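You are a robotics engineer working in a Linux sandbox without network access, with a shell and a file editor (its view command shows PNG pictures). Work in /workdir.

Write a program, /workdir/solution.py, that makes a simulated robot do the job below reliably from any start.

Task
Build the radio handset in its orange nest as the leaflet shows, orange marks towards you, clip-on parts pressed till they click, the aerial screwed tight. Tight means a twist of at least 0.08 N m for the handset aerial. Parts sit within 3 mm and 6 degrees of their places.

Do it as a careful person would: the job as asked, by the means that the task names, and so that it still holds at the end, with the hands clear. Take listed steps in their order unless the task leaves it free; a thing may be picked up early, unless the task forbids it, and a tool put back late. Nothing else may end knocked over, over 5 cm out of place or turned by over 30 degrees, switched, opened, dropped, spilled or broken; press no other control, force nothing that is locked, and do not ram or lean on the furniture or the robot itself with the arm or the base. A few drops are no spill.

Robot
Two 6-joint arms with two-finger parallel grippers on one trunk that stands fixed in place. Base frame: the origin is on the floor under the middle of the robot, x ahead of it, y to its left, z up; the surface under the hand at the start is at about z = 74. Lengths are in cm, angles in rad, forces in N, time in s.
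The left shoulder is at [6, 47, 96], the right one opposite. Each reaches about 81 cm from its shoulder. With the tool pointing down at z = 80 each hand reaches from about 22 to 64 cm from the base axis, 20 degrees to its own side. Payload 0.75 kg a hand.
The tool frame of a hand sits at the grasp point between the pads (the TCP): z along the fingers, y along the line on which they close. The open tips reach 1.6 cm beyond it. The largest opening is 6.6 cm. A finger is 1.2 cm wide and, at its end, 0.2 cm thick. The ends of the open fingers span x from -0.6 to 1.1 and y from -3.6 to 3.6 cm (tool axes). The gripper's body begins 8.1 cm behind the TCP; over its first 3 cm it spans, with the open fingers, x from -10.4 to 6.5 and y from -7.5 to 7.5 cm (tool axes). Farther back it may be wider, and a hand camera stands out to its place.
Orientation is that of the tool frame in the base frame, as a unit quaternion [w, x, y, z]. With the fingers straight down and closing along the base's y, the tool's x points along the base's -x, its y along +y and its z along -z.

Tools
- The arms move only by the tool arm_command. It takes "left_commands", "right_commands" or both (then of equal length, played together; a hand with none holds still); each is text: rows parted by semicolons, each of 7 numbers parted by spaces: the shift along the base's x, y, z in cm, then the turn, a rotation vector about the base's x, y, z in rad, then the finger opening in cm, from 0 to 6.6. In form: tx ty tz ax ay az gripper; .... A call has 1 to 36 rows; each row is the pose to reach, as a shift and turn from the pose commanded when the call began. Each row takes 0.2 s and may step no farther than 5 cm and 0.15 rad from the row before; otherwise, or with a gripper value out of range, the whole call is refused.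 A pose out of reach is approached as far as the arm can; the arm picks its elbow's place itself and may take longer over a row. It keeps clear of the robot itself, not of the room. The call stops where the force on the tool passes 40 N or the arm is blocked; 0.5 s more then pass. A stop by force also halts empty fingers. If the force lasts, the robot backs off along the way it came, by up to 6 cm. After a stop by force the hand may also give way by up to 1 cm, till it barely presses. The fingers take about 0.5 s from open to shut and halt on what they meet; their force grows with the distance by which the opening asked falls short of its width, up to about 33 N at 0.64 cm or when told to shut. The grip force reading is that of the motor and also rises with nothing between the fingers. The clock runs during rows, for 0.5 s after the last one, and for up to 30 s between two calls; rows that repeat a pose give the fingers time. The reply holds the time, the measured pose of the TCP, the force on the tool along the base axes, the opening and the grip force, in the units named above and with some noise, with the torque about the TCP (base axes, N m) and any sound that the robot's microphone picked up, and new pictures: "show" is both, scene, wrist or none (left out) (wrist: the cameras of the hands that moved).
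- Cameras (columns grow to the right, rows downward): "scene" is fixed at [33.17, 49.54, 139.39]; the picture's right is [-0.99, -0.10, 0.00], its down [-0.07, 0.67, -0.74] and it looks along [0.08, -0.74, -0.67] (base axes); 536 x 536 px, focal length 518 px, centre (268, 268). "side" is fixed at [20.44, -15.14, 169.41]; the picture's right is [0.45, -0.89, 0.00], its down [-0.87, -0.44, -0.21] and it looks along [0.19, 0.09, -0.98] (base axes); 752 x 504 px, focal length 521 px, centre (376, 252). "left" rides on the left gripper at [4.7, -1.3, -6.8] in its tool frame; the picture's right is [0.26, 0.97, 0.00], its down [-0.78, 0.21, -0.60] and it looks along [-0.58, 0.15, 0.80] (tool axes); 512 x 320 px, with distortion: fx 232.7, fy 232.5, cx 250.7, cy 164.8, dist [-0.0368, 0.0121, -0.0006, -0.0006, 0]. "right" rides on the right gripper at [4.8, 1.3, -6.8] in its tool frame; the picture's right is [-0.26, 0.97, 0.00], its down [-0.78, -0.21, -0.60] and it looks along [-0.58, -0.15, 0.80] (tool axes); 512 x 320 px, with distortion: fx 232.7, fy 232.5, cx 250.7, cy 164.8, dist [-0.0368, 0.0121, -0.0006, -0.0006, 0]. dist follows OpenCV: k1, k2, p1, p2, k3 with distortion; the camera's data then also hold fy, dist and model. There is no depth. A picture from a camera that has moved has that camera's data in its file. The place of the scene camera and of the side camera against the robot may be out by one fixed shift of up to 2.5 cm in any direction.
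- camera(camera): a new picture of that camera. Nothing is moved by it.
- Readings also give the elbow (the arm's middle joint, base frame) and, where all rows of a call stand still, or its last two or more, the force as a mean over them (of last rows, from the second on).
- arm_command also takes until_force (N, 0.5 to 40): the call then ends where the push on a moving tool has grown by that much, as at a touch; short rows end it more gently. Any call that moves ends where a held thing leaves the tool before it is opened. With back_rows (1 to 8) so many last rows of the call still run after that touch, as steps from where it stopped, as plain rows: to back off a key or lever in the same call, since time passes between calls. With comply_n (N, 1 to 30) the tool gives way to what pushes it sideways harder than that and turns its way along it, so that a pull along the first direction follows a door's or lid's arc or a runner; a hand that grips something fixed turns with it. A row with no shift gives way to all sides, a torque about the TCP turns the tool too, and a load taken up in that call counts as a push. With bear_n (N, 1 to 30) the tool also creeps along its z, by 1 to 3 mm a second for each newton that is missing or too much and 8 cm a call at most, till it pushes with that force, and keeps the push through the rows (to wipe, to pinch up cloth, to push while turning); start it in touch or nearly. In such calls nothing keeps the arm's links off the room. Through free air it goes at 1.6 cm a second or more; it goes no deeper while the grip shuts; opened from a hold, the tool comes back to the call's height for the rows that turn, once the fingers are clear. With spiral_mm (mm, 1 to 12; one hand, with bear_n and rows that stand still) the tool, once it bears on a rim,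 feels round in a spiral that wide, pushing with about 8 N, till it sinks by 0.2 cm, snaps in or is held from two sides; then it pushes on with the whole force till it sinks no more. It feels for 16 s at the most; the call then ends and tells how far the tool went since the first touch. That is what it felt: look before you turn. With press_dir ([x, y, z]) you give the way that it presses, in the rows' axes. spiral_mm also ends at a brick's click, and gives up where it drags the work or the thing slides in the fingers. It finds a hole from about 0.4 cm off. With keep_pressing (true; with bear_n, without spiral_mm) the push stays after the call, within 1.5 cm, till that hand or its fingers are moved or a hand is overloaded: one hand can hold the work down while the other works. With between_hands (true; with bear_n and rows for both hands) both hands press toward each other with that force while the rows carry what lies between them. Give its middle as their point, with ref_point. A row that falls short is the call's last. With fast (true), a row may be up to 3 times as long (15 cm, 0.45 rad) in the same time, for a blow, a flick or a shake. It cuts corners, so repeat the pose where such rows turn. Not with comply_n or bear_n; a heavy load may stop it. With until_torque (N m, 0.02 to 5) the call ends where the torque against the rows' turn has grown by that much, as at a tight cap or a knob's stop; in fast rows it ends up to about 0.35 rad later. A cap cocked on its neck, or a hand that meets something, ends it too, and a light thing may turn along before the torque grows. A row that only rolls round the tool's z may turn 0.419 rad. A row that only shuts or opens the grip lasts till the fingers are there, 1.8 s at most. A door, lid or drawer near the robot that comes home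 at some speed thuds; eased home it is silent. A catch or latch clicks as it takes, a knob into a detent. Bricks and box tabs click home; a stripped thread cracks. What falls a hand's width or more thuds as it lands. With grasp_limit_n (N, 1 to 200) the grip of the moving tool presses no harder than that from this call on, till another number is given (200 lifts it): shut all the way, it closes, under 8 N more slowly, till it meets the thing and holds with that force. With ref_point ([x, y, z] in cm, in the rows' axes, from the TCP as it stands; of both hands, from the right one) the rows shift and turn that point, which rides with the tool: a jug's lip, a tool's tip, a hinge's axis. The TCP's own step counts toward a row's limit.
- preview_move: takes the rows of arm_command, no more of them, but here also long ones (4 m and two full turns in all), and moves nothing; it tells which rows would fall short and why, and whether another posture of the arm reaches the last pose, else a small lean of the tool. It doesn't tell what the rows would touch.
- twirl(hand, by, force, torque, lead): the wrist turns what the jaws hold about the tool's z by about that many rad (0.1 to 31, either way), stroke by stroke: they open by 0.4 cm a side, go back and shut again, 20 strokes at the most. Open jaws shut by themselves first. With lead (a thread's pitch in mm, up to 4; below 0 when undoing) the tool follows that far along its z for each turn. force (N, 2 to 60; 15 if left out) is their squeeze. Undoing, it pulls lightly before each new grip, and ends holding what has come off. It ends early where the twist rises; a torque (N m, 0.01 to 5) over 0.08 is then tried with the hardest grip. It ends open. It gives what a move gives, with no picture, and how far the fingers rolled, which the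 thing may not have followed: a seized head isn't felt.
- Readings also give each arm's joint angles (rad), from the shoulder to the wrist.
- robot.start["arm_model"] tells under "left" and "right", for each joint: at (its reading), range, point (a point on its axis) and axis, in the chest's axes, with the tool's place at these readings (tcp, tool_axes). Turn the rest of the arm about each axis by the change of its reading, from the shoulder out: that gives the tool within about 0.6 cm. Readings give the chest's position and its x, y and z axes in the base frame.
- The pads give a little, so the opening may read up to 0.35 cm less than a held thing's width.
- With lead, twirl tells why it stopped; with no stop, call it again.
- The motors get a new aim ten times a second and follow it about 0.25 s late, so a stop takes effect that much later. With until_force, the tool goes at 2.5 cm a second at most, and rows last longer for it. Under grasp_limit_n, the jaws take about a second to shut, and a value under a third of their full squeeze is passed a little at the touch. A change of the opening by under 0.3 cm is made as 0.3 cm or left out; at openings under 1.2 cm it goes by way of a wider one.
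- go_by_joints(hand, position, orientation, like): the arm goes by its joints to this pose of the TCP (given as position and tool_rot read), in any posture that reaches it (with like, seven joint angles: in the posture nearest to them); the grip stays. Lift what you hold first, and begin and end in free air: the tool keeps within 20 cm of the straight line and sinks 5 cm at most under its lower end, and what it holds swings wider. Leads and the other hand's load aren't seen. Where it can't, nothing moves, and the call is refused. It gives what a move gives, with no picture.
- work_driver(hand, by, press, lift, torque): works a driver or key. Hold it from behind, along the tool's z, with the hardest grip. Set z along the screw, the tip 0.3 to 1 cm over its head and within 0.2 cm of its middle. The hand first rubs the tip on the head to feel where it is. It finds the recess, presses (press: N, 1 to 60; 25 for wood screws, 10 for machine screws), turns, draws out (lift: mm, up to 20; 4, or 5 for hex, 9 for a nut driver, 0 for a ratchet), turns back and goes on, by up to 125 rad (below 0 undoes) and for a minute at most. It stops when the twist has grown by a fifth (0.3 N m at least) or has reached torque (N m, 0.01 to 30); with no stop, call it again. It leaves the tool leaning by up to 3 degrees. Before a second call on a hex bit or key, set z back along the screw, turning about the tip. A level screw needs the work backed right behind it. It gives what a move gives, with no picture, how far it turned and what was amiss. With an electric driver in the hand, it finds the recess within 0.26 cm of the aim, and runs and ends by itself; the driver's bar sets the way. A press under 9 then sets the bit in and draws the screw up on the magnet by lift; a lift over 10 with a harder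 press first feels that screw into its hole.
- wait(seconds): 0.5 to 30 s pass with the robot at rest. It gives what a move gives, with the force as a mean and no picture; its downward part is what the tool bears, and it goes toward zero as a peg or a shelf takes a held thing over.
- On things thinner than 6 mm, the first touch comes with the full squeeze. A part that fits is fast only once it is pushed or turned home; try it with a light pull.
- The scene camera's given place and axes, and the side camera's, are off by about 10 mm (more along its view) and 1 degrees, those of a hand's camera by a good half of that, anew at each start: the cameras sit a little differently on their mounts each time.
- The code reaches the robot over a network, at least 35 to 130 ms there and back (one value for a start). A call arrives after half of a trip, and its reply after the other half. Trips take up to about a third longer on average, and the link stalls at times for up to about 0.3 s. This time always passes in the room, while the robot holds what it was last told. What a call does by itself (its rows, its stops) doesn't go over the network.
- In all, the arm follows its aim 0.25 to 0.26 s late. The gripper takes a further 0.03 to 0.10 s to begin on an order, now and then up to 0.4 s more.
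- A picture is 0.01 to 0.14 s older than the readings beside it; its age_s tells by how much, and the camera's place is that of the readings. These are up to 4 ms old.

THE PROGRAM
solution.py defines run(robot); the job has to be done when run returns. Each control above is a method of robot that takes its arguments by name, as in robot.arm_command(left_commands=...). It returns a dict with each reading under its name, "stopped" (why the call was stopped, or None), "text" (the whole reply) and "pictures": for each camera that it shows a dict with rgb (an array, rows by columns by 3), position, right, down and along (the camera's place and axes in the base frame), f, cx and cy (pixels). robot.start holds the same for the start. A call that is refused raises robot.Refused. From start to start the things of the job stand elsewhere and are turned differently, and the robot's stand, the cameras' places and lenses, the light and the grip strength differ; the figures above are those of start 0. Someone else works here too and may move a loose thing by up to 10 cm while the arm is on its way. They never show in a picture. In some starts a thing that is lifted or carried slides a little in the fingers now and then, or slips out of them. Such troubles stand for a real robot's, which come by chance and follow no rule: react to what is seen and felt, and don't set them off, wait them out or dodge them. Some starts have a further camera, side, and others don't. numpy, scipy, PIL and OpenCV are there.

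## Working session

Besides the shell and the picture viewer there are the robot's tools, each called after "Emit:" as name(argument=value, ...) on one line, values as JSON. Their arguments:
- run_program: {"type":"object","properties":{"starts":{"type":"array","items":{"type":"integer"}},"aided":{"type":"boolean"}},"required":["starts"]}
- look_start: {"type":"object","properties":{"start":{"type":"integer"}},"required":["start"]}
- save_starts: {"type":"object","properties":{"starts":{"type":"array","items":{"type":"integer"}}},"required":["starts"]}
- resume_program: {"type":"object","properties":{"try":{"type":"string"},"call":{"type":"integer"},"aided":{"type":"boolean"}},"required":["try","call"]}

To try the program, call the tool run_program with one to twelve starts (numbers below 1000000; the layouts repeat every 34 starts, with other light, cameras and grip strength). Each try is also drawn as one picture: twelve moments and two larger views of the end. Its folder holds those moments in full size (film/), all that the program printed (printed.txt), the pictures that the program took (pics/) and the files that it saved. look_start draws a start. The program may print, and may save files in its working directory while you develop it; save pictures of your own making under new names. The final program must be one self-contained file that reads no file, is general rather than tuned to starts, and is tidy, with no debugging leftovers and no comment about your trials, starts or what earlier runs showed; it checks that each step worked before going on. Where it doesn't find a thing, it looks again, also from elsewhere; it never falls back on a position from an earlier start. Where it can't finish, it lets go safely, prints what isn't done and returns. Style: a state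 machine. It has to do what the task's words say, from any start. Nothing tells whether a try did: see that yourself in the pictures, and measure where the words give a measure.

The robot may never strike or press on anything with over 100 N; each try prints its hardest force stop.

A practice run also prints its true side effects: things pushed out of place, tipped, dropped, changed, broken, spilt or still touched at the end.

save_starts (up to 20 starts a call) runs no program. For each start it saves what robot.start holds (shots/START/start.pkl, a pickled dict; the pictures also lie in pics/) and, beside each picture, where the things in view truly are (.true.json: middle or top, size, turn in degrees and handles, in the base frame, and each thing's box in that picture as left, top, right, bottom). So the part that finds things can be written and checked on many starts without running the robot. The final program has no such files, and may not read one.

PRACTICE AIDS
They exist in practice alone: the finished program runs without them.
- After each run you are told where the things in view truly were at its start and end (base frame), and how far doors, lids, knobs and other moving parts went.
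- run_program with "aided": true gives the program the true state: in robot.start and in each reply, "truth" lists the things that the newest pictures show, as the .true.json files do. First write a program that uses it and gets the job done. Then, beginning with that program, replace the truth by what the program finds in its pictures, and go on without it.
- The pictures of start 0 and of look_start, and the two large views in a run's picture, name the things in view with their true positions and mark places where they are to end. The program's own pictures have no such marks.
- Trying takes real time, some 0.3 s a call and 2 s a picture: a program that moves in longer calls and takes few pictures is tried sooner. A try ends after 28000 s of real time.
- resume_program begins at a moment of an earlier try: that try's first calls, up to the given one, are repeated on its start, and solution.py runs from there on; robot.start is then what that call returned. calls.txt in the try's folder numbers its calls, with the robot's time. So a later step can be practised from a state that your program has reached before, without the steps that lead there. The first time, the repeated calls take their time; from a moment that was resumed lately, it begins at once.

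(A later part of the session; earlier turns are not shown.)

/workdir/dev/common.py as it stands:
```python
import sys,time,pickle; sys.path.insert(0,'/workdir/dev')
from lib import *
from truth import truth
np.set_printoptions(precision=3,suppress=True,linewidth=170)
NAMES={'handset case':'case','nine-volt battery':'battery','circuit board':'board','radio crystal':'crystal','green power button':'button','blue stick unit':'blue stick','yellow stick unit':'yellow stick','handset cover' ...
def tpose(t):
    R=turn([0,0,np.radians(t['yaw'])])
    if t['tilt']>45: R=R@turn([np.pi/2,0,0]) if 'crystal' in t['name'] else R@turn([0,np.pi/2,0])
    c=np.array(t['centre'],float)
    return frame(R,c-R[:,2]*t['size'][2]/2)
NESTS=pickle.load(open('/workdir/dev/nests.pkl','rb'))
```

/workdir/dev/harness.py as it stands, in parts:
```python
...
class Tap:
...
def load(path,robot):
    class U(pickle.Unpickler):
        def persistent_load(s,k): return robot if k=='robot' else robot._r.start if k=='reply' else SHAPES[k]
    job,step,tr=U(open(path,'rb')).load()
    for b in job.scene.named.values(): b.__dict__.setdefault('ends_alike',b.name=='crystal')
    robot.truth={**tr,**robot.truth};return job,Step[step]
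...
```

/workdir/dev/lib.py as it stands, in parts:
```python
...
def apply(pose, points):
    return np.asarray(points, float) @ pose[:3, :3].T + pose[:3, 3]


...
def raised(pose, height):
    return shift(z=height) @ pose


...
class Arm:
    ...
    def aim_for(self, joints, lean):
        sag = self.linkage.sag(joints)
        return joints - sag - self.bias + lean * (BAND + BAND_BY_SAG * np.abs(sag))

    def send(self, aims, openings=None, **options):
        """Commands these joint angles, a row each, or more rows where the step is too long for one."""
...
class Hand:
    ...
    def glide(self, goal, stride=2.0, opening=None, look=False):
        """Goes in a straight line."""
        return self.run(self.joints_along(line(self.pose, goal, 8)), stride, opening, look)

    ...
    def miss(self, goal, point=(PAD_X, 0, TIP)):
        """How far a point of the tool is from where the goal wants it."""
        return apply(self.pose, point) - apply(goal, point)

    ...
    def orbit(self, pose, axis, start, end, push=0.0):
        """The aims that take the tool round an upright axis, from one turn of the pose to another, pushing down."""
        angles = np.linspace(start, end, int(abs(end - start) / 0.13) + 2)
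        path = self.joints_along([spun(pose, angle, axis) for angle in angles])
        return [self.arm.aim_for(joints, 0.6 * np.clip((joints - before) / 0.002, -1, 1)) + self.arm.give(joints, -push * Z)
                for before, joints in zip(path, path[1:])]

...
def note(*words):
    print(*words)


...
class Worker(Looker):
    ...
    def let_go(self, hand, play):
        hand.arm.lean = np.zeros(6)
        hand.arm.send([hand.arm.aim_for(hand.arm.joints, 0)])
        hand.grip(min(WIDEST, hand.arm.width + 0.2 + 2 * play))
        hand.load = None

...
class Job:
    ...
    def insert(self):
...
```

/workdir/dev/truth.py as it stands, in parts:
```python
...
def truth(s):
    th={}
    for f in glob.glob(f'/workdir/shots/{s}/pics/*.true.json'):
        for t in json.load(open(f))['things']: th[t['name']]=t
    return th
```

Emit:
resume_program(try="032_start0", call=96, aided=true)

```text
start 0: the program ran to its end; ended at 1047 s after 204 calls; force stops 41, the hardest at 44 N; side effects: handset cover is still touched; handset aerial is still touched; picture: runs/034_start0/film.png
truly, at the start (base frame, cm): handset case middle [30.7, 0.3, 74.8], turned 110.0 degrees; nine-volt battery middle [33.4, -27.4, 74.8], turned -62.0 degrees; circuit board middle [47.2, 9.4, 74.8], turned -2.0 degrees; radio crystal middle [36.9, -21.5, 74.4], turned -35.0 degrees; green power button middle [49.6, -1.3, 74.6], turned 178.0 degrees; blue stick unit middle [40.7, -6.4, 75.3], turned 171.0 degrees; yellow stick unit middle [32.5, -19.4, 75.3], turned 66.0 degrees; handset cover middle [48.4, -31.8, 76.0], turned -82.0 degrees; handset aerial middle [55.6, -26.6, 78.5], turned -104.0 degrees; red lamp lens middle [32.8, -9.7, 74.7], turned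 89.0 degrees; blue thumb cap middle [40.2, -26.5, 74.7], turned 28.0 degrees; yellow thumb cap middle [39.3, -16.6, 74.7], turned -17.0 degrees; new white gear middle [40.2, 25.5, 75.1], turned -90.0 degrees; green gear middle [47.2, 35.9, 76.2], turned -90.0 degrees
truly, at the end (base frame, cm): handset case middle [29.7, -43.5, 95.8], turned 109.0 degrees; nine-volt battery middle [29.6, -43.4, 96.3], turned 109.0 degrees; circuit board middle [29.7, -43.5, 97.1], turned 109.0 degrees; radio crystal middle [28.6, -43.8, 98.2], turned -72.0 degrees; green power button middle [30.5, -41.9, 98.6], turned -29.0 degrees; blue stick unit middle [31.0, -47.3, 99.2], turned 18.0 degrees; yellow stick unit middle [28.3, -39.4, 98.8], turned 18.0 degrees; handset cover middle [29.7, -43.4, 98.2], turned 109.0 degrees; handset aerial middle [28.2, -43.6, 104.0], turned 62.0 degrees; red lamp lens middle [34.3, -7.8, 74.7], turned 88.0 degrees; blue thumb cap middle [40.2, -26.5, 74.7], turned 28.0 degrees; yellow thumb cap middle [39.3, -16.6, 74.7], turned -17.0 degrees; red thumb nut middle [47.2, 42.0, 80.3], turned -90.0 degrees; clear bridge middle [47.2, 42.0, 79.1], turned -90.0 degrees; blue gear middle [47.2, 42.0, 76.8], turned -90.0 degrees; gearbox case middle [47.2, 42.0, 77.6], turned -90.0 degrees
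d: stopped in row 4 (right hand): the force on the tool passed its limit at 40 N (the readings are from after the stop); the commanded pose is now the measured one
Setback in RECOVER: the right arm was stopped: stopped in row 4 (right hand): the force on the tool passed its limit at 40 N (the readings are from after the stop); the commanded pose is now the measured one
Setback in RECOVER: the right arm was stopped: stopped in row 4 (right hand): the force on the tool passed its limit at 41 N (the readings are from after the stop); the commanded pose is now the measured one
Setback in RECOVER: the right arm was stopped: stopped in row 4 (right hand): the force on the tool passed its limit at 43 N (the readings are from after the stop); the commanded pose is now the measured one
Setback in RECOVER: the right arm was stopped: stopped in row 4 (right hand): the force on the tool passed its limit at 40 N (the readings are from after the stop); the commanded pose is now the measured one
Setback in RECOVER: the right arm was stopped: stopped in row 4 (right hand): the force on the tool passed its limit at 40 N (the readings are from after the stop); the commanded pose is now the measured one
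Setback in RECOVER: the right arm was stopped: stopped in row 4 (right hand): the force on the tool passed its limit at 40 N (the readings are from after the stop); the commanded pose is now the measured one
Setback in RECOVER: the right arm was stopped: stopped in row 4 (right hand): the force on the tool passed its limit at 41 N (the readings are from after the stop); the commanded pose is now the measured one
Setback in RECOVER: the right arm was stopped: stopped in row 4 (right hand): the force on the tool passed its limit at 40 N (the readings are from after the stop); the commanded pose is now the measured one
Setback in RECOVER: the right arm was stopped: stopped in row 4 (right hand): the force on the tool passed its limit at 40 N (the readings are from after the stop); the commanded pose is now the measured one
Setback in RECOVER: the right arm was stopped: stopped in row 4 (right hand): the force on the tool passed its limit at 42 N (the readings are from after the stop); the commanded pose is now the measured one
Setback in RECOVER: the right arm was stopped: stopped in row 4 (right hand): the force on the tool passed its limit at 40 N (the readings are from after the stop); the commanded pose is now the measured one
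Not fitted: aerial, lens, blue cap, yellow cap.
```

```bash
cd /workdir; dev/nt.sh 034_start0 'LOCATE' 88 | cut -c1-330
```

```text
LOCATE button c96 t386: |v097=.92 |inspect button .92 .92 .5 [-.01 0 0 .08 -.11 -.06]
PLAN button c97 t390: |plan button [('left', 7.6, 45)]
PICK button c97 t390: |v099=.75 |miss [-.02 .03 -.04] |width 1.04 of 1.2 miss [.05 -.05 -.07] 32.7 |v103=.95
INSERT button c103 t418: |vantage [4.2 4.3 .1] |v104=.86 |v105=.33 |HEARD snap
 peck [0 0] [.04 -.07 .32] [0 .06 .05] [.2 .5 9.3] True 1.04
RELEASE button c107 t437: |v110=.56 |seated off [0 0 0 .03 -.02 -.01]
VERIFY button c110 t440:
 >> The button is fitted. |truth [45.4, -14.1, 78.3] 132.0 0
LOCATE blue stick c110 t440: |v111=.51 |inspect blue stick .51 .56 .46 [.04 .02 0 .01 -.08 0] |v111=-
PLAN blue stick c111 t444: |plan blue stick [('right', 6.1, -53)]
PICK blue stick c111 t444: |v113=.69 |miss [-.04 .08 0] |width 2.48 of 2.6 miss [0 .09 0] 32.8 |v117=.72
INSERT blue stick c117 t467: |vantage [0 0 .1] |v118=.80
 peck [0 0] [.03 .03 .27] [.05 -.01 .15] [1.8 2.2 8.9] 2.48 |HEARD snap |press 16 [.06 -.03 .04] [3.6 4.1 15.4] True
RELEASE blue stick c121 t481: |v124=.76 |seated off [0 0 0 .04 .01 .01]
VERIFY blue stick c124 t485:
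 >> The blue stick is fitted. |truth [46.7, -8.8, 78.6] 179.0 0
LOCATE yellow stick c124 t485: |v125=.73 |inspect yellow stick .73 .8 .66 [0 0 0 -.09 -.17 -.02]
PLAN yellow stick c125 t491: |plan yellow stick [('right', 7.6, 45)]
PICK yellow stick c125 t491: |v126=.88 |miss [-.06 -.02 -.07] |width 2.48 of 2.6 miss [-.05 -.03 -.05] 32.9 |v130=.83
INSERT yellow stick c130 t503: |vantage [0 0 1.4] |v132=.85
 peck [0 0] [.07 .03 .26] [.01 -.04 .04] [.9 -.7 8.1] 2.48 |HEARD snap |press 16 [.02 -.04 -.05] [1.5 -1. 13.6] True
RELEASE yellow stick c137 t522: |v140=.85 |seated off [0 0 0 0 -.05 -.01]
VERIFY yellow stick c140 t526:
 >> The yellow stick is fitted. |truth [46.7, -17.2, 78.6] 179.0 0
LOCATE cover c140 t526: |v141=.82 |inspect cover .82 .8 .33 [0 0 0 -.01 .03 -.03]
PLAN cover c141 t530: |plan cover [('right', .5, 8)]
PICK cover c141 t530: |v142=.90 |miss [.09 -.03 .03] |width 5.65 of 5.8 miss [.23 .18 -.03] 9.4 |v146=.66
INSERT cover c146 t546: |vantage [-6. -.1 1.] |v147=.70 |v148=.80
 peck [0 0] [-.06 -.06 .09] [-.03 -.04 .04] [.9 .9 9.5] 5.72 |press 16 [-.02 -.06 .04] [.8 .9 15.5] |HEARD snap |press 22 [-.03 -.06 -.06] [5.9 4.4 20.9] True
RELEASE cover c153 t563: |v156=.88 |seated off [0 0 0 -.01 0 -.02]
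VERIFY cover c156 t566:
 >> The cover is fitted. |truth [46.7, -13.0, 77.8] -90.0 0
LOCATE aerial c156 t566: |v157=.74 |inspect aerial .74 .79 .79 [-.01 .01 .02 -.1 -.06 -.16]
PLAN aerial c157 t571: |plan aerial [('right', .8, 0)]
PICK aerial c157 t571: |v159=.72 |miss [-.11 .04 -.08] |width 1.89 of 1.9 miss [-.04 .03 -.08] 33.5 |v163=.75 [-.01 -.03 0 -.05 .02 .06]
INSERT aerial c163 t589: |vantage [-4.2 -4.3 0] |v164=.74 |v165=.76
 peck [0 0] [-.04 -.08 .54] [-.07 -.04 .31] [3.8 3.1 8.7] 1.89
SCREW aerial c167 t602: |sweep 1.0 -.3999999999999999
 stroke .39 .4 [.01 .03 0] [-4.3 -4.2 8.9] [-.12, -.02, .15] None
 back [-.11 .03 -.14] 1.93
 stroke 1.39 1.8 [-.04 .14 -.15] [-8.5 -6.4 7.3] [.05, -.15, .13] None
 back [-.15 .09 -.04] 1.89
 stroke 1.39 3.2 [-.02 .15 -.06] [-8.3 -7.3 8.] [.08, -.21, .17] None
 back [-.15 .07 -.06] 1.91
 stroke 1.39 4.6 [-.01 .09 -.06] [-4.9 -3.2 6.5] [-.12, .01, .14] None
 back [-.13 .09 -.02] 1.94
 stroke 1.39 6.0 [-.03 .11 -.03] [-8.3 -6.8 8.4] [.03, -.25, .16] None
 back [-.15 .08 .04] 1.94
 stroke 1.39 7.3 [-.03 .1 0] [4.4 3.6 9.3] [-.04, .1, .12] None
 back [-.12 .05 -.06] 1.87
 stroke 1.39 8.7 [-.02 .15 -.05] [-7. -5.5 5.7] [-.09, .02, .16] None
 back [-.12 0 .08] 1.91
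 stroke 1.39 10.1 [.01 .09 .06] [-7.6 -7.1 8.3] [.0, -.17, .17] None
 back [-.13 .07 -.02] 1.94
 stroke 1.38 11.5 [0 .15 -.04] [-9.2 -6.8 6.9] [.03, -.16, .19] None
 back [-.15 -.01 -.01] 1.94
 stroke 1.39 12.9 [-.01 .1 -.05] [-9.3 -8. 6.4] [.12, -.12, .14] None
 back [-.13 .08 -.02] 1.89
 stroke 1.39 14.3 [-.04 .09 0] [-8.4 -6.8 7.] [.05, -.21, .18] None
 back [-.07 .05 .02] 1.87
 stroke 1.39 15.7 [.03 .09 .01] [-8.3 -7.6 7.7] [-.01, -.21, .15] None
 back [-.11 .09 .02] 1.93
 stroke 1.39 17.1 [-.02 .15 -.02] [-6.3 -4.3 7.] [-.05, -.1, .17] None
 back [-.15 .09 -.01] 1.93
 stroke 1.39 18.5 [-.05 .14 -.02] [-7.9 -6.6 6.] [.06, -.21, .15] None
 back [-.06 .07 .02] 1.91
 stroke 1.39 19.8 [-.13 .22 -.3] [-7.5 -5.6 3.8] [.13, -.07, .25] None
 back [-.06 .12 -.05] 1.93 |STOP stopped in row 8 (right hand): the torque grew by the amount asked; the commanded pose is
 stroke .82 20.7 [-.18 .23 -.32] [6.3 6. 1.2] [-.06, .1, -.23] stopped in row 8 (right hand): the torque grew by the amount asked; the commanded pose i
 back [-.3 .03 -.16] 1.91
 stroke 1.37 22.0 [-.58 1.06 -.34] [1.2 5.1 4.4] [-.13, -.01, .21] None
 back [-.21 .01 -.08] 1.91
 stroke 1.38 23.4 [-.45 .75 -.43] [-2. .8 2.5] [.02, -.05, .25] None
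 back [-.24 -.02 -.09] 1.91
 stroke 1.38 24.8 [-.44 .8 -.42] [-5.5 -1. 3.4] [.08, -.15, .24] None
 back [-.23 -.05 .04] 1.91
 stroke 1.38 26.2 [-.51 1.02 -.29] [.8 4. 5.] [-.06, .01, .16] None
 back [-.2 .08 .03] 1.91 |STOP stopped in row 11 (right hand): the torque grew by the amount asked; the commanded pose is
 stroke 1.17 27.4 [-.44 .61 -.47] [7.7 6.1 1.6] [-.03, .07, -.14] stopped in row 11 (right hand): the torque grew by the amount asked; the commanded po
 back [-.14 -.06 -.03] 1.91 |STOP stopped in row 6 (right hand): the torque grew by the amount asked; the commanded pose is
 stroke .57 27.9 [-.08 .11 -.39] [9.8 7.8 2.1] [-.02, .07, -.22] stopped in row 6 (right hand): the torque grew by the amount asked; the commanded pose
 back [-.26 .02 .06] 1.91
 stroke 1.38 29.3 [-.54 1.07 -.24] [-5.7 -2.6 4.2] [.04, -.19, .17] None
 back [-.27 .01 .06] 1.91
 stroke 1.38 30.7 [-.56 1.03 -.25] [-6.4 -2.7 3.4] [.16, -.16, .23] None
 back [-.26 .03 -.02] 1.91
 stroke 1.38 32.1 [-.55 1.04 -.25] [.4 3.4 3.] [-.04, .05, .21] None
```

```bash
cd /workdir; cat > solution.py <<'E'
import sys; sys.path.insert(0,'/workdir/dev')
from harness import *
def run(robot):
    src='/workdir/runs/034_start0';robot=Tap(robot,167,pickle.load(open(src+'/start.pkl','rb')));job,at=load(src+'/ck_167.pkl',robot)
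    w,hand=job.worker,job.hand;part,arm=hand.load,hand.arm
    pose,foot=hand.pose,part.local[:3,3];axis,opening=apply(pose,foot),arm.width+.85
    first,last=1.0,-.4;start=0;turned=0;lift=.15
    def tr(): t=robot.truth['aerial'];c=robot.truth['cover'];return t['centre'],t['yaw'],t['tilt'],c['centre'],c['yaw'],c['tilt']
    def back(at,g):
        still,b=arm.aim_for(arm.joints,0),hand.orbit(raised(pose,lift),axis,at,first)
        arm.send([still,still,*b,b[-1],b[-1]],[0.0]+[opening]*(len(b)+2)+[0.0],grasp_limit_n=g)
    while turned<18:
        arm.send(hand.orbit(pose,axis,start,last,7.0),0.0,grasp_limit_n=13,**({'show':'wrist'} if turned>14 or turned==0 else {}));turned+=start-last
        note('stroke',round(turned,1),hand.miss(pose,foot).round(2),arm.reply['right_ft_torque'],tr() if turned>15.4 or turned<.5 else '')
        back(last,13 if turned<18 else 25);start=first
    for k in range(2):
        a=first
        while a>last+.05:
            arm.send(hand.orbit(pose,axis,a,a-.14,7.0),0.0,grasp_limit_n=25,show='wrist');a-=.14;turned+=.14
            tq=arm.reply['right_ft_torque'][2]
            note('step',round(turned,2),hand.miss(pose,foot).round(2),arm.reply['right_ft_torque'],(arm.aim-arm.joints)[5].round(4),arm.reply['right_gripper_force'],tr())
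            if tq>.42 or np.linalg.norm(hand.miss(pose,foot))>.7: break
        if a>last+.05: break
        back(a,25)
    w.let_go(hand,.4);hand.glide(raised(hand.pose,1),look=True);note(tr())
E
```

```text
(no output)
```

Emit:
resume_program(try="034_start0", call=167, aided=true)

```text
start 0: the program ran to its end; ended at 727 s after 51 calls; force stops 0; side effects: none; picture: runs/035_start0/film.png
truly, at the start (base frame, cm): handset case middle [30.7, 0.3, 74.8], turned 110.0 degrees; nine-volt battery middle [33.4, -27.4, 74.8], turned -62.0 degrees; circuit board middle [47.2, 9.4, 74.8], turned -2.0 degrees; radio crystal middle [36.9, -21.5, 74.4], turned -35.0 degrees; green power button middle [49.6, -1.3, 74.6], turned 178.0 degrees; blue stick unit middle [40.7, -6.4, 75.3], turned 171.0 degrees; yellow stick unit middle [32.5, -19.4, 75.3], turned 66.0 degrees; handset cover middle [48.4, -31.8, 76.0], turned -82.0 degrees; handset aerial middle [55.6, -26.6, 78.5], turned -104.0 degrees; red lamp lens middle [32.8, -9.7, 74.7], turned 89.0 degrees; blue thumb cap middle [40.2, -26.5, 74.7], turned 28.0 degrees; yellow thumb cap middle [39.3, -16.6, 74.7], turned -17.0 degrees; new white gear middle [40.2, 25.5, 75.1], turned -90.0 degrees; green gear middle [47.2, 35.9, 76.2], turned -90.0 degrees
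truly, at the end (base frame, cm): handset case middle [46.7, -13.0, 75.4], turned -90.0 degrees; circuit board middle [46.7, -13.0, 76.6], turned -91.0 degrees; green power button middle [45.4, -14.1, 78.3], turned 132.0 degrees; blue stick unit middle [46.7, -8.8, 78.6], turned 178.0 degrees; yellow stick unit middle [46.7, -17.2, 78.6], turned 179.0 degrees; handset cover middle [46.7, -13.0, 77.8], turned -91.0 degrees; handset aerial middle [48.2, -13.1, 83.5], turned -138.0 degrees; red lamp lens middle [32.8, -9.7, 74.7], turned 89.0 degrees; blue thumb cap middle [40.2, -26.5, 74.7], turned 28.0 degrees; yellow thumb cap middle [39.3, -16.6, 74.7], turned -17.0 degrees; handset leaflet middle [74.0, -10.7, 87.3], turned -97.0 degrees; red thumb nut middle [47.2, 42.0, 80.3], turned -90.0 degrees; clear bridge middle [47.2, 42.0, 79.1], turned -90.0 degrees; blue gear middle [47.2, 42.0, 76.8], turned -90.0 degrees; gearbox case middle [47.2, 42.0, 77.6], turned -90.0 degrees; stripped brown gear middle [47.2, 45.4, 76.3], turned -90.0 degrees
```

```bash
cd /workdir; grep -v 'v[0-9]' runs/035_start0/notes.txt | tr -d ',' | cut -c1-170
```

```text
stroke 0.4 [0.   0.   0.01] [0.03 -0.08 0.16] ([48.2 -13.1 83.8] -160.0 0 [46.6 -13.1 77.8] -90.0 0)
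stroke 1.8 [-0.03  0.03 -0.11] [-0.08 -0.04 0.14] 
stroke 3.2 [-0.06  0.14 -0.16] [0.04 -0.19 0.13] 
stroke 4.6 [-0.01  0.06 -0.12] [-0.06 -0.01 0.14] 
stroke 6.0 [-0.    0.1  -0.13] [-0.13 0.0 0.17] 
stroke 7.4 [-0.06  0.09 -0.14] [-0.07 -0.01 0.17] 
stroke 8.8 [-0.07  0.08 -0.17] [0.03 -0.17 0.18] 
stroke 10.2 [-0.06  0.07 -0.09] [0.02 -0.14 0.15] 
stroke 11.6 [-0.07  0.06 -0.15] [-0.04 -0.03 0.11] 
stroke 13.0 [-0.07  0.11 -0.12] [-0.1 0.02 0.13] 
stroke 14.4 [-0.04  0.07 -0.14] [-0.05 0.05 0.13] 
stroke 15.8 [-0.07  0.06 -0.16] [0.01 -0.14 0.12] ([48.1 -13.1 83.6] 45.0 0 [46.6 -13.1 77.8] -90.0 0)
stroke 17.2 [-0.02  0.12 -0.16] [0.1 -0.15 0.15] ([48.2 -13.1 83.5] -35.0 0 [46.7 -13.0 77.8] -90.0 0)
stroke 18.6 [ 0.01  0.02 -0.13] [0.03 -0.04 0.17] ([48.2 -13.1 83.5] -113.0 0 [46.7 -13.0 77.8] -91.0 0)
step 18.74 [-0.08  0.02 -0.15] [0.11 -0.11 0.21] 0.0096 21.9 ([48.2 -13.1 83.5] -121.0 0 [46.7 -13.0 77.8] -91.0 0)
step 18.88 [-0.1  -0.   -0.19] [0.09 -0.07 0.23] 0.0085 21.7 ([48.2 -13.1 83.5] -126.0 0 [46.7 -13.0 77.8] -91.0 0)
step 19.02 [-0.05  0.02 -0.18] [-0.03 -0.03 0.29] 0.0148 21.7 ([48.2 -13.1 83.5] -131.0 0 [46.7 -13.0 77.8] -91.0 0)
step 19.16 [-0.08  0.04 -0.19] [0.13 -0.15 0.25] 0.0126 21.1 ([48.2 -13.1 83.5] -138.0 0 [46.7 -13.0 77.8] -91.0 0)
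step 19.3 [-0.12  0.1  -0.21] [0.18 -0.1 0.26] 0.0138 21.3 ([48.2 -13.1 83.5] -138.0 0 [46.7 -13.0 77.8] -91.0 0)
step 19.44 [-0.17  0.17 -0.25] [0.2 -0.13 0.27] 0.0134 22.0 ([48.2 -13.1 83.5] -138.0 0 [46.7 -13.0 77.8] -91.0 0)
step 19.58 [-0.24  0.26 -0.26] [0.11 -0.23 0.37] 0.0134 22.1 ([48.2 -13.1 83.5] -138.0 0 [46.7 -13.0 77.8] -91.0 0)
step 19.72 [-0.27  0.41 -0.26] [0.08 -0.18 0.27] 0.0128 21.4 ([48.2 -13.1 83.5] -138.0 0 [46.7 -13.0 77.8] -91.0 0)
step 19.86 [-0.27  0.48 -0.25] [0.23 -0.11 0.32] 0.0177 21.9 ([48.2 -13.1 83.5] -138.0 0 [46.7 -13.0 77.8] -91.0 0)
step 20.0 [-0.15  0.38 -0.24] [0.07 -0.2 0.39] 0.014 21.9 ([48.2 -13.1 83.5] -138.0 0 [46.7 -13.0 77.8] -91.0 0)
step 20.14 [-0.12 -0.01 -0.12] [0.04 0.02 0.34] 0.0166 23.5 ([48.2 -13.1 83.5] -138.0 0 [46.7 -13.0 77.8] -91.0 0)
step 20.28 [-0.08  0.   -0.17] [0.06 -0.2 0.29] 0.0145 24.2 ([48.2 -13.1 83.5] -138.0 0 [46.7 -13.0 77.8] -91.0 0)
step 20.42 [-0.09  0.03 -0.21] [0.18 -0.1 0.22] 0.0138 23.6 ([48.2 -13.1 83.5] -138.0 0 [46.7 -13.0 77.8] -91.0 0)
step 20.56 [-0.09  0.04 -0.24] [0.11 -0.2 0.28] 0.0156 22.6 ([48.2 -13.1 83.5] -138.0 0 [46.7 -13.0 77.8] -91.0 0)
step 20.7 [-0.19  0.13 -0.24] [0.09 -0.09 0.31] 0.0158 22.4 ([48.2 -13.1 83.5] -138.0 0 [46.7 -13.0 77.8] -91.0 0)
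step 20.84 [-0.2   0.16 -0.29] [0.02 -0.15 0.35] 0.0164 22.4 ([48.2 -13.1 83.5] -138.0 0 [46.7 -13.0 77.8] -91.0 0)
step 20.98 [-0.28  0.25 -0.26] [0.01 0.02 0.37] 0.0134 23.5 ([48.2 -13.1 83.5] -138.0 0 [46.7 -13.0 77.8] -91.0 0)
step 21.12 [-0.31  0.44 -0.28] [-0.06 -0.1 0.27] 0.0118 21.8 ([48.2 -13.1 83.5] -138.0 0 [46.7 -13.0 77.8] -91.0 0)
step 21.26 [-0.33  0.58 -0.28] [0.21 -0.23 0.23] 0.0137 19.8 ([48.2 -13.1 83.5] -138.0 0 [46.7 -13.0 77.8] -91.0 0)
([48.2 -13.1 83.5] -138.0 0 [46.7 -13.0 77.8] -91.0 0)
```

```bash
cd /workdir; ls; wc -l src/*.py; cat build.sh; cat solution.py
```

```text
build.sh
dev
pics
runs
shots
solution.py
src
start0
tmp
    16 src/00_head.py
   223 src/10_geom.py
   226 src/20_parts.py
   238 src/30_vision.py
    69 src/35_hand.py
   154 src/40_arm.py
   101 src/45_belief.py
   208 src/50_plan.py
   179 src/55_motion.py
   124 src/60_scene.py
   178 src/65_find.py
   171 src/68_look.py
   355 src/70_work.py
    70 src/75_order.py
   176 src/80_build.py
  2488 total
#!/bin/bash
# usage: build.sh [extra file]  -> solution.py ; always writes dev/lib.py
cd /workdir
python3 - "$@" <<'P'
import glob,sys
txt='\n\n\n'.join(open(f).read().strip('\n') for f in sorted(glob.glob('src/*.py')))+'\n'
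open('dev/lib.py','w').write(txt)
if len(sys.argv)>1:
    if sys.argv[1]!='final': txt+='\n\n'+'\n\n'.join(open(f).read() for f in sys.argv[1:])
    open('solution.py','w').write(txt)
P
import sys; sys.path.insert(0,'/workdir/dev')
from harness import *
def run(robot):
    src='/workdir/runs/034_start0';robot=Tap(robot,167,pickle.load(open(src+'/start.pkl','rb')));job,at=load(src+'/ck_167.pkl',robot)
    w,hand=job.worker,job.hand;part,arm=hand.load,hand.arm
    pose,foot=hand.pose,part.local[:3,3];axis,opening=apply(pose,foot),arm.width+.85
    first,last=1.0,-.4;start=0;turned=0;lift=.15
    def tr(): t=robot.truth['aerial'];c=robot.truth['cover'];return t['centre'],t['yaw'],t['tilt'],c['centre'],c['yaw'],c['tilt']
    def back(at,g):
        still,b=arm.aim_for(arm.joints,0),hand.orbit(raised(pose,lift),axis,at,first)
        arm.send([still,still,*b,b[-1],b[-1]],[0.0]+[opening]*(len(b)+2)+[0.0],grasp_limit_n=g)
    while turned<18:
        arm.send(hand.orbit(pose,axis,start,last,7.0),0.0,grasp_limit_n=13,**({'show':'wrist'} if turned>14 or turned==0 else {}));turned+=start-last
        note('stroke',round(turned,1),hand.miss(pose,foot).round(2),arm.reply['right_ft_torque'],tr() if turned>15.4 or turned<.5 else '')
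        back(last,13 if turned<18 else 25);start=first
    for k in range(2):
        a=first
        while a>last+.05:
            arm.send(hand.orbit(pose,axis,a,a-.14,7.0),0.0,grasp_limit_n=25,show='wrist');a-=.14;turned+=.14
            tq=arm.reply['right_ft_torque'][2]
            note('step',round(turned,2),hand.miss(pose,foot).round(2),arm.reply['right_ft_torque'],(arm.aim-arm.joints)[5].round(4),arm.reply['right_gripper_force'],tr())
            if tq>.42 or np.linalg.norm(hand.miss(pose,foot))>.7: break
        if a>last+.05: break
        back(a,25)
    w.let_go(hand,.4);hand.glide(raised(hand.pose,1),look=True);note(tr())
```

```bash
cd /workdir; cat src/70_work.py
```

```text
# ---------------------------------------------------------------- taking parts up and fitting them


def note(*words):
    print(*words)


def bell(offset, spread):
    return np.exp(-0.5 * (offset / spread) ** 2) / spread


class Seeker:
    """Where to set a part down next, given where it has been blocked and how the arm tends to miss."""

    SPAN = np.linspace(-0.4, 0.4, 41)
    PLACES = np.stack(np.meshgrid(SPAN, SPAN), -1)

    def __init__(self, doubt):
        far = np.linalg.norm(self.PLACES, axis=-1)
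        self.chances = bell(far, doubt) + 0.15 * bell(far, 2.5 * doubt)
        self.drift, self.wanted = np.zeros(2), np.zeros(2)

    def aim(self):
        self.wanted = self.PLACES.reshape(-1, 2)[cv2.GaussianBlur(self.chances, (0, 0), 2.2).argmax()]
        return self.wanted - self.drift

    def landed(self, place):
        self.drift += 0.5 * np.clip(place - self.wanted, -0.2, 0.2)

    def blocked(self, place):
        self.chances *= 1 - 0.85 * np.exp(-(np.linalg.norm(self.PLACES - place, axis=-1) / 0.08) ** 4)


class Worker(Looker):
    """What the hands can do with a part."""

    def __init__(self, robot):
        super().__init__(robot)
        self.pad_gives = []

    def reach_for(self, hand, part, move):
        """Brings the open fingers round a part, with a last look on the way; gives the tool's goal."""
        view = hand.travel(part.pose @ move.reach @ shift(z=-STANDOFF), self.scene.relief(), move.opening, look=True)
        if self.see(view, part) < 0.35:
            part.doubted = True
            raise Setback(f'the {part.name} is not where it was')
        goal, relief = part.pose @ move.reach, self.scene.relief(without=[part])
        if not np.isfinite(hand.postures(goal[None])[1] + relief.crowding(goal[None], move.grasp.width, move.opening - 0.3, 0.0)):
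            raise Setback(f'there is no room to take the {part.name} so')
        hand.glide(goal @ shift(z=-0.7), 1.2)
        hand.learn(goal @ shift(z=-0.7))
        hand.glide(goal, hand.SLOW)
        hand.settle(goal, 0.15, tries=2)
        return goal

    def take(self, hand, part, move):
        """Grips a part. The crystal's two long sides look alike; if the grip shows them swapped, it is let go again."""
        goal, grasp = self.reach_for(hand, part, move), move.grasp
        note('   miss', hand.miss(goal).round(2))
        hand.grip(0.0, grasp.hold.squeeze)
        give = grasp.width - hand.arm.width
        note('   width', hand.arm.width, 'of', grasp.width, 'miss', hand.miss(goal).round(2), hand.arm.reply[hand.side + '_gripper_force'])
        missed = not -0.2 < give < min(0.45, 0.7 * grasp.width)
        swapped = (part.name == 'crystal' and grasp.width > 1 and not missed
                   and (hand.arm.width + np.median(self.pad_gives or 0.11) > 1.35) != (grasp.width > 1.35))
        if missed or swapped:
            hand.grip(move.opening)
            if swapped:
                part.local, part.ends_alike = part.local @ part.about_middle(ON_EDGE), True
            self.scene.put(part, self.scene.nest, part.pose, spreads(part.pose, np.eye(3), 0.04, 0.15))
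            part.sure = self.see(hand.glide(hand.pose @ shift(z=-STANDOFF), look=True), part) > 0.4 and swapped
            if missed:
                raise Setback(f'the fingers did not close on the {part.name}')
            return False
        if part.name in ('case', 'battery', 'board'):
            self.pad_gives.append(give)
        pose = nudge(hand.pose, gap(hand.pose, goal) * [0, 1, 0, 1, 0, 1]) @ inverse(grasp.pose)
        self.scene.put(part, hand, pose, np.zeros((6, 6)))
        hand.load, hand.held_width = part, hand.arm.width
        self.may_have_slid(hand, 1.0)
        return True

    def lift(self, hand):
        self.see(hand.glide(raised(hand.pose, 1.5), look=True), hand.load)

    def may_have_slid(self, hand, amount):
        part = hand.load
        pads = apply(inverse(part.local), [PAD_X, 0, 1])
        self.belief.loosen(part, amount ** 2 * spreads(part.local, np.eye(3), (0.015, 0.035, 0.015), (0.15, 0.03, 0.12), pads))

    def tool_for(self, hand, target, like):
        """The tool pose, nearest to like, at which the load lies at the target."""
        part = hand.load
        return part.nearest(target, like @ part.local) @ inverse(part.local)

    def let_go(self, hand, play):
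        hand.arm.lean = np.zeros(6)
        hand.arm.send([hand.arm.aim_for(hand.arm.joints, 0)])
        hand.grip(min(WIDEST, hand.arm.width + 0.2 + 2 * play))
        hand.load = None

    def put_down(self, hand, move):
        part = hand.load
        view = hand.travel(raised(self.tool_for(hand, move.target, move.drop), 1.5), self.scene.relief(), look=True)
        self.may_have_slid(hand, 0.5)
        self.see(view, part)
        goal = self.tool_for(hand, move.target, move.drop)
        hand.glide(raised(goal, -0.15), hand.SLOW)
        note('   miss', hand.miss(goal).round(2))
        pose = part.pose
        self.let_go(hand, PLAY)
        self.scene.lay(part, pose)
        part.sure = self.see(hand.glide(hand.pose @ shift(z=-STANDOFF), look=True), part) > 0.4

    def put_aside(self, hand, grasp):
        """Lays the load down as it is held, where it is easiest to take on to its seat from."""
        part, relief = hand.load, self.scene.relief()
        held = Planner(part, [hand], 0.5, [Grasp(inverse(part.local), grasp.width, grasp.hold, 0.0)])
        moves = [move for move in (held.link(stop, stop) for stop in held.stops(relief)) if np.isfinite(move.cost)]
        if not moves:
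            raise Setback(f'there is nowhere to lay the {part.name} down')
        onward = Planner(part, list(self.hands.values()))
        seat = onward.rate(self.scene.seat_of(part), relief, seat=True)
        self.put_down(hand, min(moves, key=lambda move: move.cost / 2 + min(onward.link(onward.rate(move.target, relief), seat).cost, 30)))

    def turn_over(self, hand, grasp):
        """The crystal's ends look alike, but only one clicks in: this one is taken out and laid down as the wrong one."""
        part = hand.load
        part.local, part.ends_alike = part.local @ part.about_middle(UPSIDE_DOWN if part.pose[2, 2] > 0 else UPRIGHT), False
        self.may_have_slid(hand, 1.5)
        self.see(hand.glide(raised(hand.pose, 2.5), look=True), part)
        self.put_aside(hand, grasp)

    def hover(self, hand, goal):
        """The lowest pose over the goal in which hand and load are well clear of all things."""
        return raised(goal, max(0, 1.1 - self.scene.relief().headroom(goal[None], hand.points(), 0.8)[0]))

    def vantage(self, hand, goal):
        """A pose near the goal from which the camera sees the load's host, and the load against a ground that is unlike it."""
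        part, view = hand.load, hand.blank(hand.arm.width)
        host, across = self.scene.named[part.host], unit(goal[:3, 1] * [1, 1, 0])
        held = visible_edges(view, part.shape, view.sees(part)).points
        choices = []
        for x, y in ((0, 0), (0, 4), (0, -4), (0, 6), (0, -6), (3, 0), (-3, 0), (5, 0), (-5, 0)):
            pose = self.hover(hand, shift(*(y * across + x * np.cross(Z, across))) @ goal)
            camera = pose @ hand.calibration.mount
            back = inverse(camera)
            screens = [(body.shape, back @ (pose @ body.local if body is part else body.pose))
                       for body in self.scene.others(view, host) if body is part or body.fitted]
            worth = min(len(visible_edges(view, host.shape, back @ host.pose, screens).index), 200)
            if part.name == 'button' and len(held):
                eye, points = apply(inverse(host.pose), camera[:3, 3]), apply(inverse(host.pose) @ pose @ part.local, held)
                worth -= 150 * host.shape.hides(eye, eye + 4 * (points - eye)).mean()
            choices.append((worth - 8 * np.linalg.norm((pose - goal)[:3, 3]) - 20 * hand.postures(pose[None], 0)[1][0], pose))
        return max(choices, key=lambda choice: choice[0])[1]

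    def line_up(self, hand, move):
        """Looks at the load and its host, and brings the load to just over its seat."""
        part = hand.load

        def above():
            return raised(self.tool_for(hand, self.scene.seat_of(part), move.drop), part.entry + 0.85)

        spot = self.vantage(hand, above())
        note('   vantage', (spot - above())[:3, 3].round(1))
        view = hand.travel(spot, self.scene.relief(), look=True)
        self.may_have_slid(hand, 0.6)
        self.see(view, part)
        hover = self.hover(hand, above())
        if np.linalg.norm((hover - hand.pose)[:2, 3]) > 1:
            over = line(hand.pose, hover, 12)
            top = max(self.hover(hand, pose)[2, 3] for pose in over)
            way = [over[0], *(raised(pose, top - pose[2, 3]) for pose in over), hover]
            self.see(hand.run(hand.joints_along(way), 1.5, look=True), part)
        height = hand.miss(above())[2]
        if height > 1:
            hand.glide(self.hover(hand, above()))
            view = hand.glide(above(), 0.8, look=height > 2.5)
            if view:
                self.see(view, part)
        return raised(above(), -part.entry - 0.85)

    def peck(self, hand, goal, seeker):
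        """Sets the load down lightly at the most promising place; gives how far from its seat it rests."""
        part = hand.load
        foot = part.local[:3, 3]
        hand.land(shift(*seeker.aim()) @ raised(goal, part.entry - 0.15), 1.0)
        first = hand.miss(goal, foot)
        seeker.landed(first[:2])
        if first[2] > part.entry + 0.6 or np.linalg.norm(first[:2]) > 1.0:
            raise Setback(f'the {part.name} is held up well short of its seat')
        hand.press(hand.pose, foot, 10)
        note('   peck', seeker.wanted.round(2), first.round(2), hand.miss(goal, foot).round(2), hand.arm.force, hand.arm.clicked, hand.arm.width)
        return hand.miss(goal, foot)

    def seek(self, hand, move):
        """Tries place after place till the load sinks in and, if it can be pressed hard enough, clicks."""
        part = hand.load
        foot = part.local[:3, 3]
        hand.arm.clicked = False
        for doubt, pecks in ((0.05, 7), (0.08, 14)):
            goal, seeker, highest = self.line_up(hand, move), Seeker(doubt), -np.inf
            if move.grasp.hold.squeeze < FULL_SQUEEZE:
                hand.grip(0.0)
            for _ in range(pecks):
                miss = self.peck(hand, goal, seeker)
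                highest = max(highest, min(miss[2], part.entry + 0.3))
                sunk = miss[2] < max(0.75 * part.entry, highest - 0.2)
                if part.joint == 'loose' and sunk and (miss[2] < 0.12 or np.linalg.norm(miss[:2]) < 0.15):
                    return self.centre(hand, goal)
                if part.joint == 'thread' and sunk:
                    part.caught = True
                    return
                if part.joint == 'clip' and (sunk or hand.arm.clicked):
                    if self.clip(hand, goal, foot, (16, 22, 28, 33)) or hand.miss(goal, foot)[2] < -0.08:
                        return
                seeker.blocked(miss[:2])
        raise Setback(f'the {part.name} does not go in')

    def centre(self, hand, goal):
        """Slides a load that has play in its pocket to the middle of it."""
        foot = hand.load.local[:3, 3]
        if np.linalg.norm(hand.miss(goal, foot)[:2]) > 0.13:
            hand.settle(raised(goal, hand.miss(goal, foot)[2] + 0.1), 0.1, foot, tries=8)
            hand.press(hand.pose, foot, 7)
            note('   centred', hand.miss(goal, foot).round(2))

    def clip(self, hand, goal, point, forces):
        """Presses ever harder till a click is heard."""
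        for force in forces:
            if hand.arm.clicked or hand.miss(goal, point)[2] < -0.35:
                break
            hand.press(hand.pose, point, force)
            note('   press', force, hand.miss(goal, point).round(2), hand.arm.force, hand.arm.clicked)
        return hand.arm.clicked

    def sweep(self, hand, pose, axis):
        """The turns of the tool about the axis between which a stroke is to run, clockwise from above."""
        angles = np.linspace(-2, 2, 41)
        tools = np.array([spun(pose, angle, axis) for angle in angles])
        joints, cost = hand.postures(tools, 3)
        cost += 0.01 * np.abs(angles)
        cost[np.abs(joints - np.unwrap(joints, axis=0) - (joints - np.unwrap(joints, axis=0))[20]).max(axis=1) > 1] = np.inf
        cost[np.isinf(self.scene.relief().crowding(tools, hand.arm.width, hand.arm.width + 0.9))] += 10
        low = high = 20
        while high - low < 14 and min(cost[low - 1], cost[high + 1]) < max(cost[20] + 1, 2 if high - low > 6 else 9):
            low, high = (low - 1, high) if cost[low - 1] <= cost[high + 1] else (low, high + 1)
        return angles[high], angles[low]

    def screw(self, hand):
        """Turns the load stroke by stroke till the twist has stopped two strokes running; gives by how much it went round."""
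        part, arm = hand.load, hand.arm
        pose, foot = hand.pose, part.local[:3, 3]
        axis, opening = apply(pose, foot), arm.width + 0.85
        first, last = self.sweep(hand, pose, axis)
        note('   sweep', first, last)
        start, turned, balked, lift = 0.0, 0.0, False, 0.15
        while turned < 32:
            before = hand.pose
            arm.send(hand.orbit(pose, axis, start, last, 7.0), 0.0, grasp_limit_n=13, until_torque=0.13)
            went = -rotvec(hand.pose[:3, :3] @ before[:3, :3].T)[2]
            turned += went
            note('   stroke', round(went, 2), round(turned, 1), hand.miss(pose, foot).round(2), arm.force, arm.reply[hand.side + '_ft_torque'], arm.reply['stopped'], arm.clicked)
            if arm.reply['stopped'] and balked and went < 0.5:
                return turned
            balked = bool(arm.reply['stopped'])
            still, back = arm.aim_for(arm.joints, 0), hand.orbit(raised(pose, lift), axis, start - went, first)
            arm.send([still, still, *back, back[-1], back[-1]], [0.0] + [opening] * (len(back) + 2) + [0.0], grasp_limit_n=13)
            note('   back', hand.miss(pose, foot).round(2), arm.width)
            if abs(arm.width - opening + 0.85) > 0.3:
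                raise Setback(f'the fingers lost the {part.name}')
            start, lift = first, np.clip(lift - 0.6 * hand.miss(pose, foot)[2], -0.3, 0.6)
        part.caught = False
        raise Setback(f'the {part.name} turns without getting tight')

    def leave(self, hand):
        """Lets go of the load where it is, and looks at it from a little higher."""
        part = hand.load
        pose = part.nearest(self.scene.seat_of(part), part.pose)
        spread = (0.005, 0.04) if hand.arm.clicked else (0.03, 0.15)
        self.let_go(hand, SEAT_PLAY)
        self.scene.put(part, self.scene.nest, pose, spreads(pose, np.eye(3), *spread))
        part.sure = False
        self.see(hand.glide(raised(hand.pose, 3.0), look=True), part)
        if hand.arm.lost:
            hand.arm.regain()
        note('   seated off', self.scene.offset(part).round(2))

    def push(self, hand, part):
        """Presses the part down with the shut fingers till it clicks."""
        spot = {'cover': (-1.6, 0.4, COVER_TOP), 'board': (-1, -0.3, BOARD_TOP)}.get(part.name)
        place = apply(part.pose, spot) if spot else np.r_[part.middle[:2], apply(part.pose, part.shape.hull)[:, 2].max()]
        tools = np.array([frame(turn(yaw * Z) @ turn(tilt * Y) @ DOWN) for yaw in np.radians(np.arange(0, 360, 15))
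                          for tilt in np.radians(np.arange(-40, 41, 8))])
        tips = np.c_[PAD_X - 0.45 * np.sign(tools[:, 2, 0]), 0 * tools[:, 2, 0], TIP + 0 * tools[:, 2, 0]]
        tools[:, :3, 3] = place - np.einsum('nij,nj->ni', tools[:, :3, :3], tips)
        joints, cost = hand.postures(tools, 6)
        cost += 3 * tools[:, 2, 0] ** 2 + 0.3 * np.abs(joints - hand.arm.joints).max(axis=1)
        cost += self.scene.relief(without=[part]).crowding(tools, 0, 0, 1.3)
        if np.isinf(cost.min()):
            raise Setback(f'there is no room to press on the {part.name}')
        goal, tip = tools[cost.argmin()], tips[cost.argmin()]
        note('   push', cost.min().round(1), np.degrees(np.arcsin(goal[2, 0])).round())
        hand.travel(raised(goal, 2.0), self.scene.relief(), 0.0)
        hand.land(goal, 1.0)
        note('   landed', hand.miss(goal, tip).round(2))
        self.clip(hand, goal, tip, (14, 21, 27, 32, 35))
        hand.glide(raised(hand.pose, 2.0))

    def sits(self, part):
        """Whether a part that has just been let go is seen at its seat, at once or at a closer look."""
        views = []
        while True:
            offset = self.scene.offset(part)
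            if self.last_share > 0.4 and np.linalg.norm(offset[:3]) < 0.07 and np.linalg.norm(offset[3:] * [1, 1, 0.5]) < 0.22:
                return True
            if len(views) == 2:
                return False
            views.append(self.close_look(part, part.pose, views))
            self.see(views[-1], part)

    def missing_from_handset(self):
        """The outer parts that cannot be seen at their seats."""
        cover, views = self.scene.named['cover'], []
        unseen = [part for part in self.scene.parts[self.scene.parts.index(cover):]]
        while unseen and len(views) < 4:
            views.append(self.close_look(unseen[0], unseen[0].pose, views))
            shares = self.scene.take_in(views[-1])
            note('   review', ' '.join(f'{other.name}:{share:.2f}' for other, share in shares.items()))
            unseen = [part for part in unseen if shares.get(part, 0) < 0.3]
        return unseen

    def set_down(self, hand):
        """As a last resort: lowers the load on to whatever is under it and lets go."""
        if hand.holding:
            hand.glide(raised(hand.pose, -self.scene.relief().headroom(hand.pose[None], hand.points(), 0.1)[0]), hand.SLOW)
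            self.let_go(hand, PLAY)
            hand.glide(raised(hand.pose, 5.0))

    def come_free(self, hand, move):
        """After a setback: leaves the hand empty and clear of all things."""
        part = hand.load
        if part and part.caught:
            self.leave(hand)
            if self.last_share < 0.3:
                self.scene.lose(part)
        elif part and not hand.holding:
            hand.load = None
            self.scene.lose(part)
        if self.scene.nest.known and self.scene.relief().headroom(hand.pose[None], hand.points(), 1.0)[0] < 3:
            hand.glide(raised(hand.pose, 3.0))
        if hand.arm.lost:
            hand.arm.regain()
        if hand.load:
            self.put_aside(hand, move.grasp)
```

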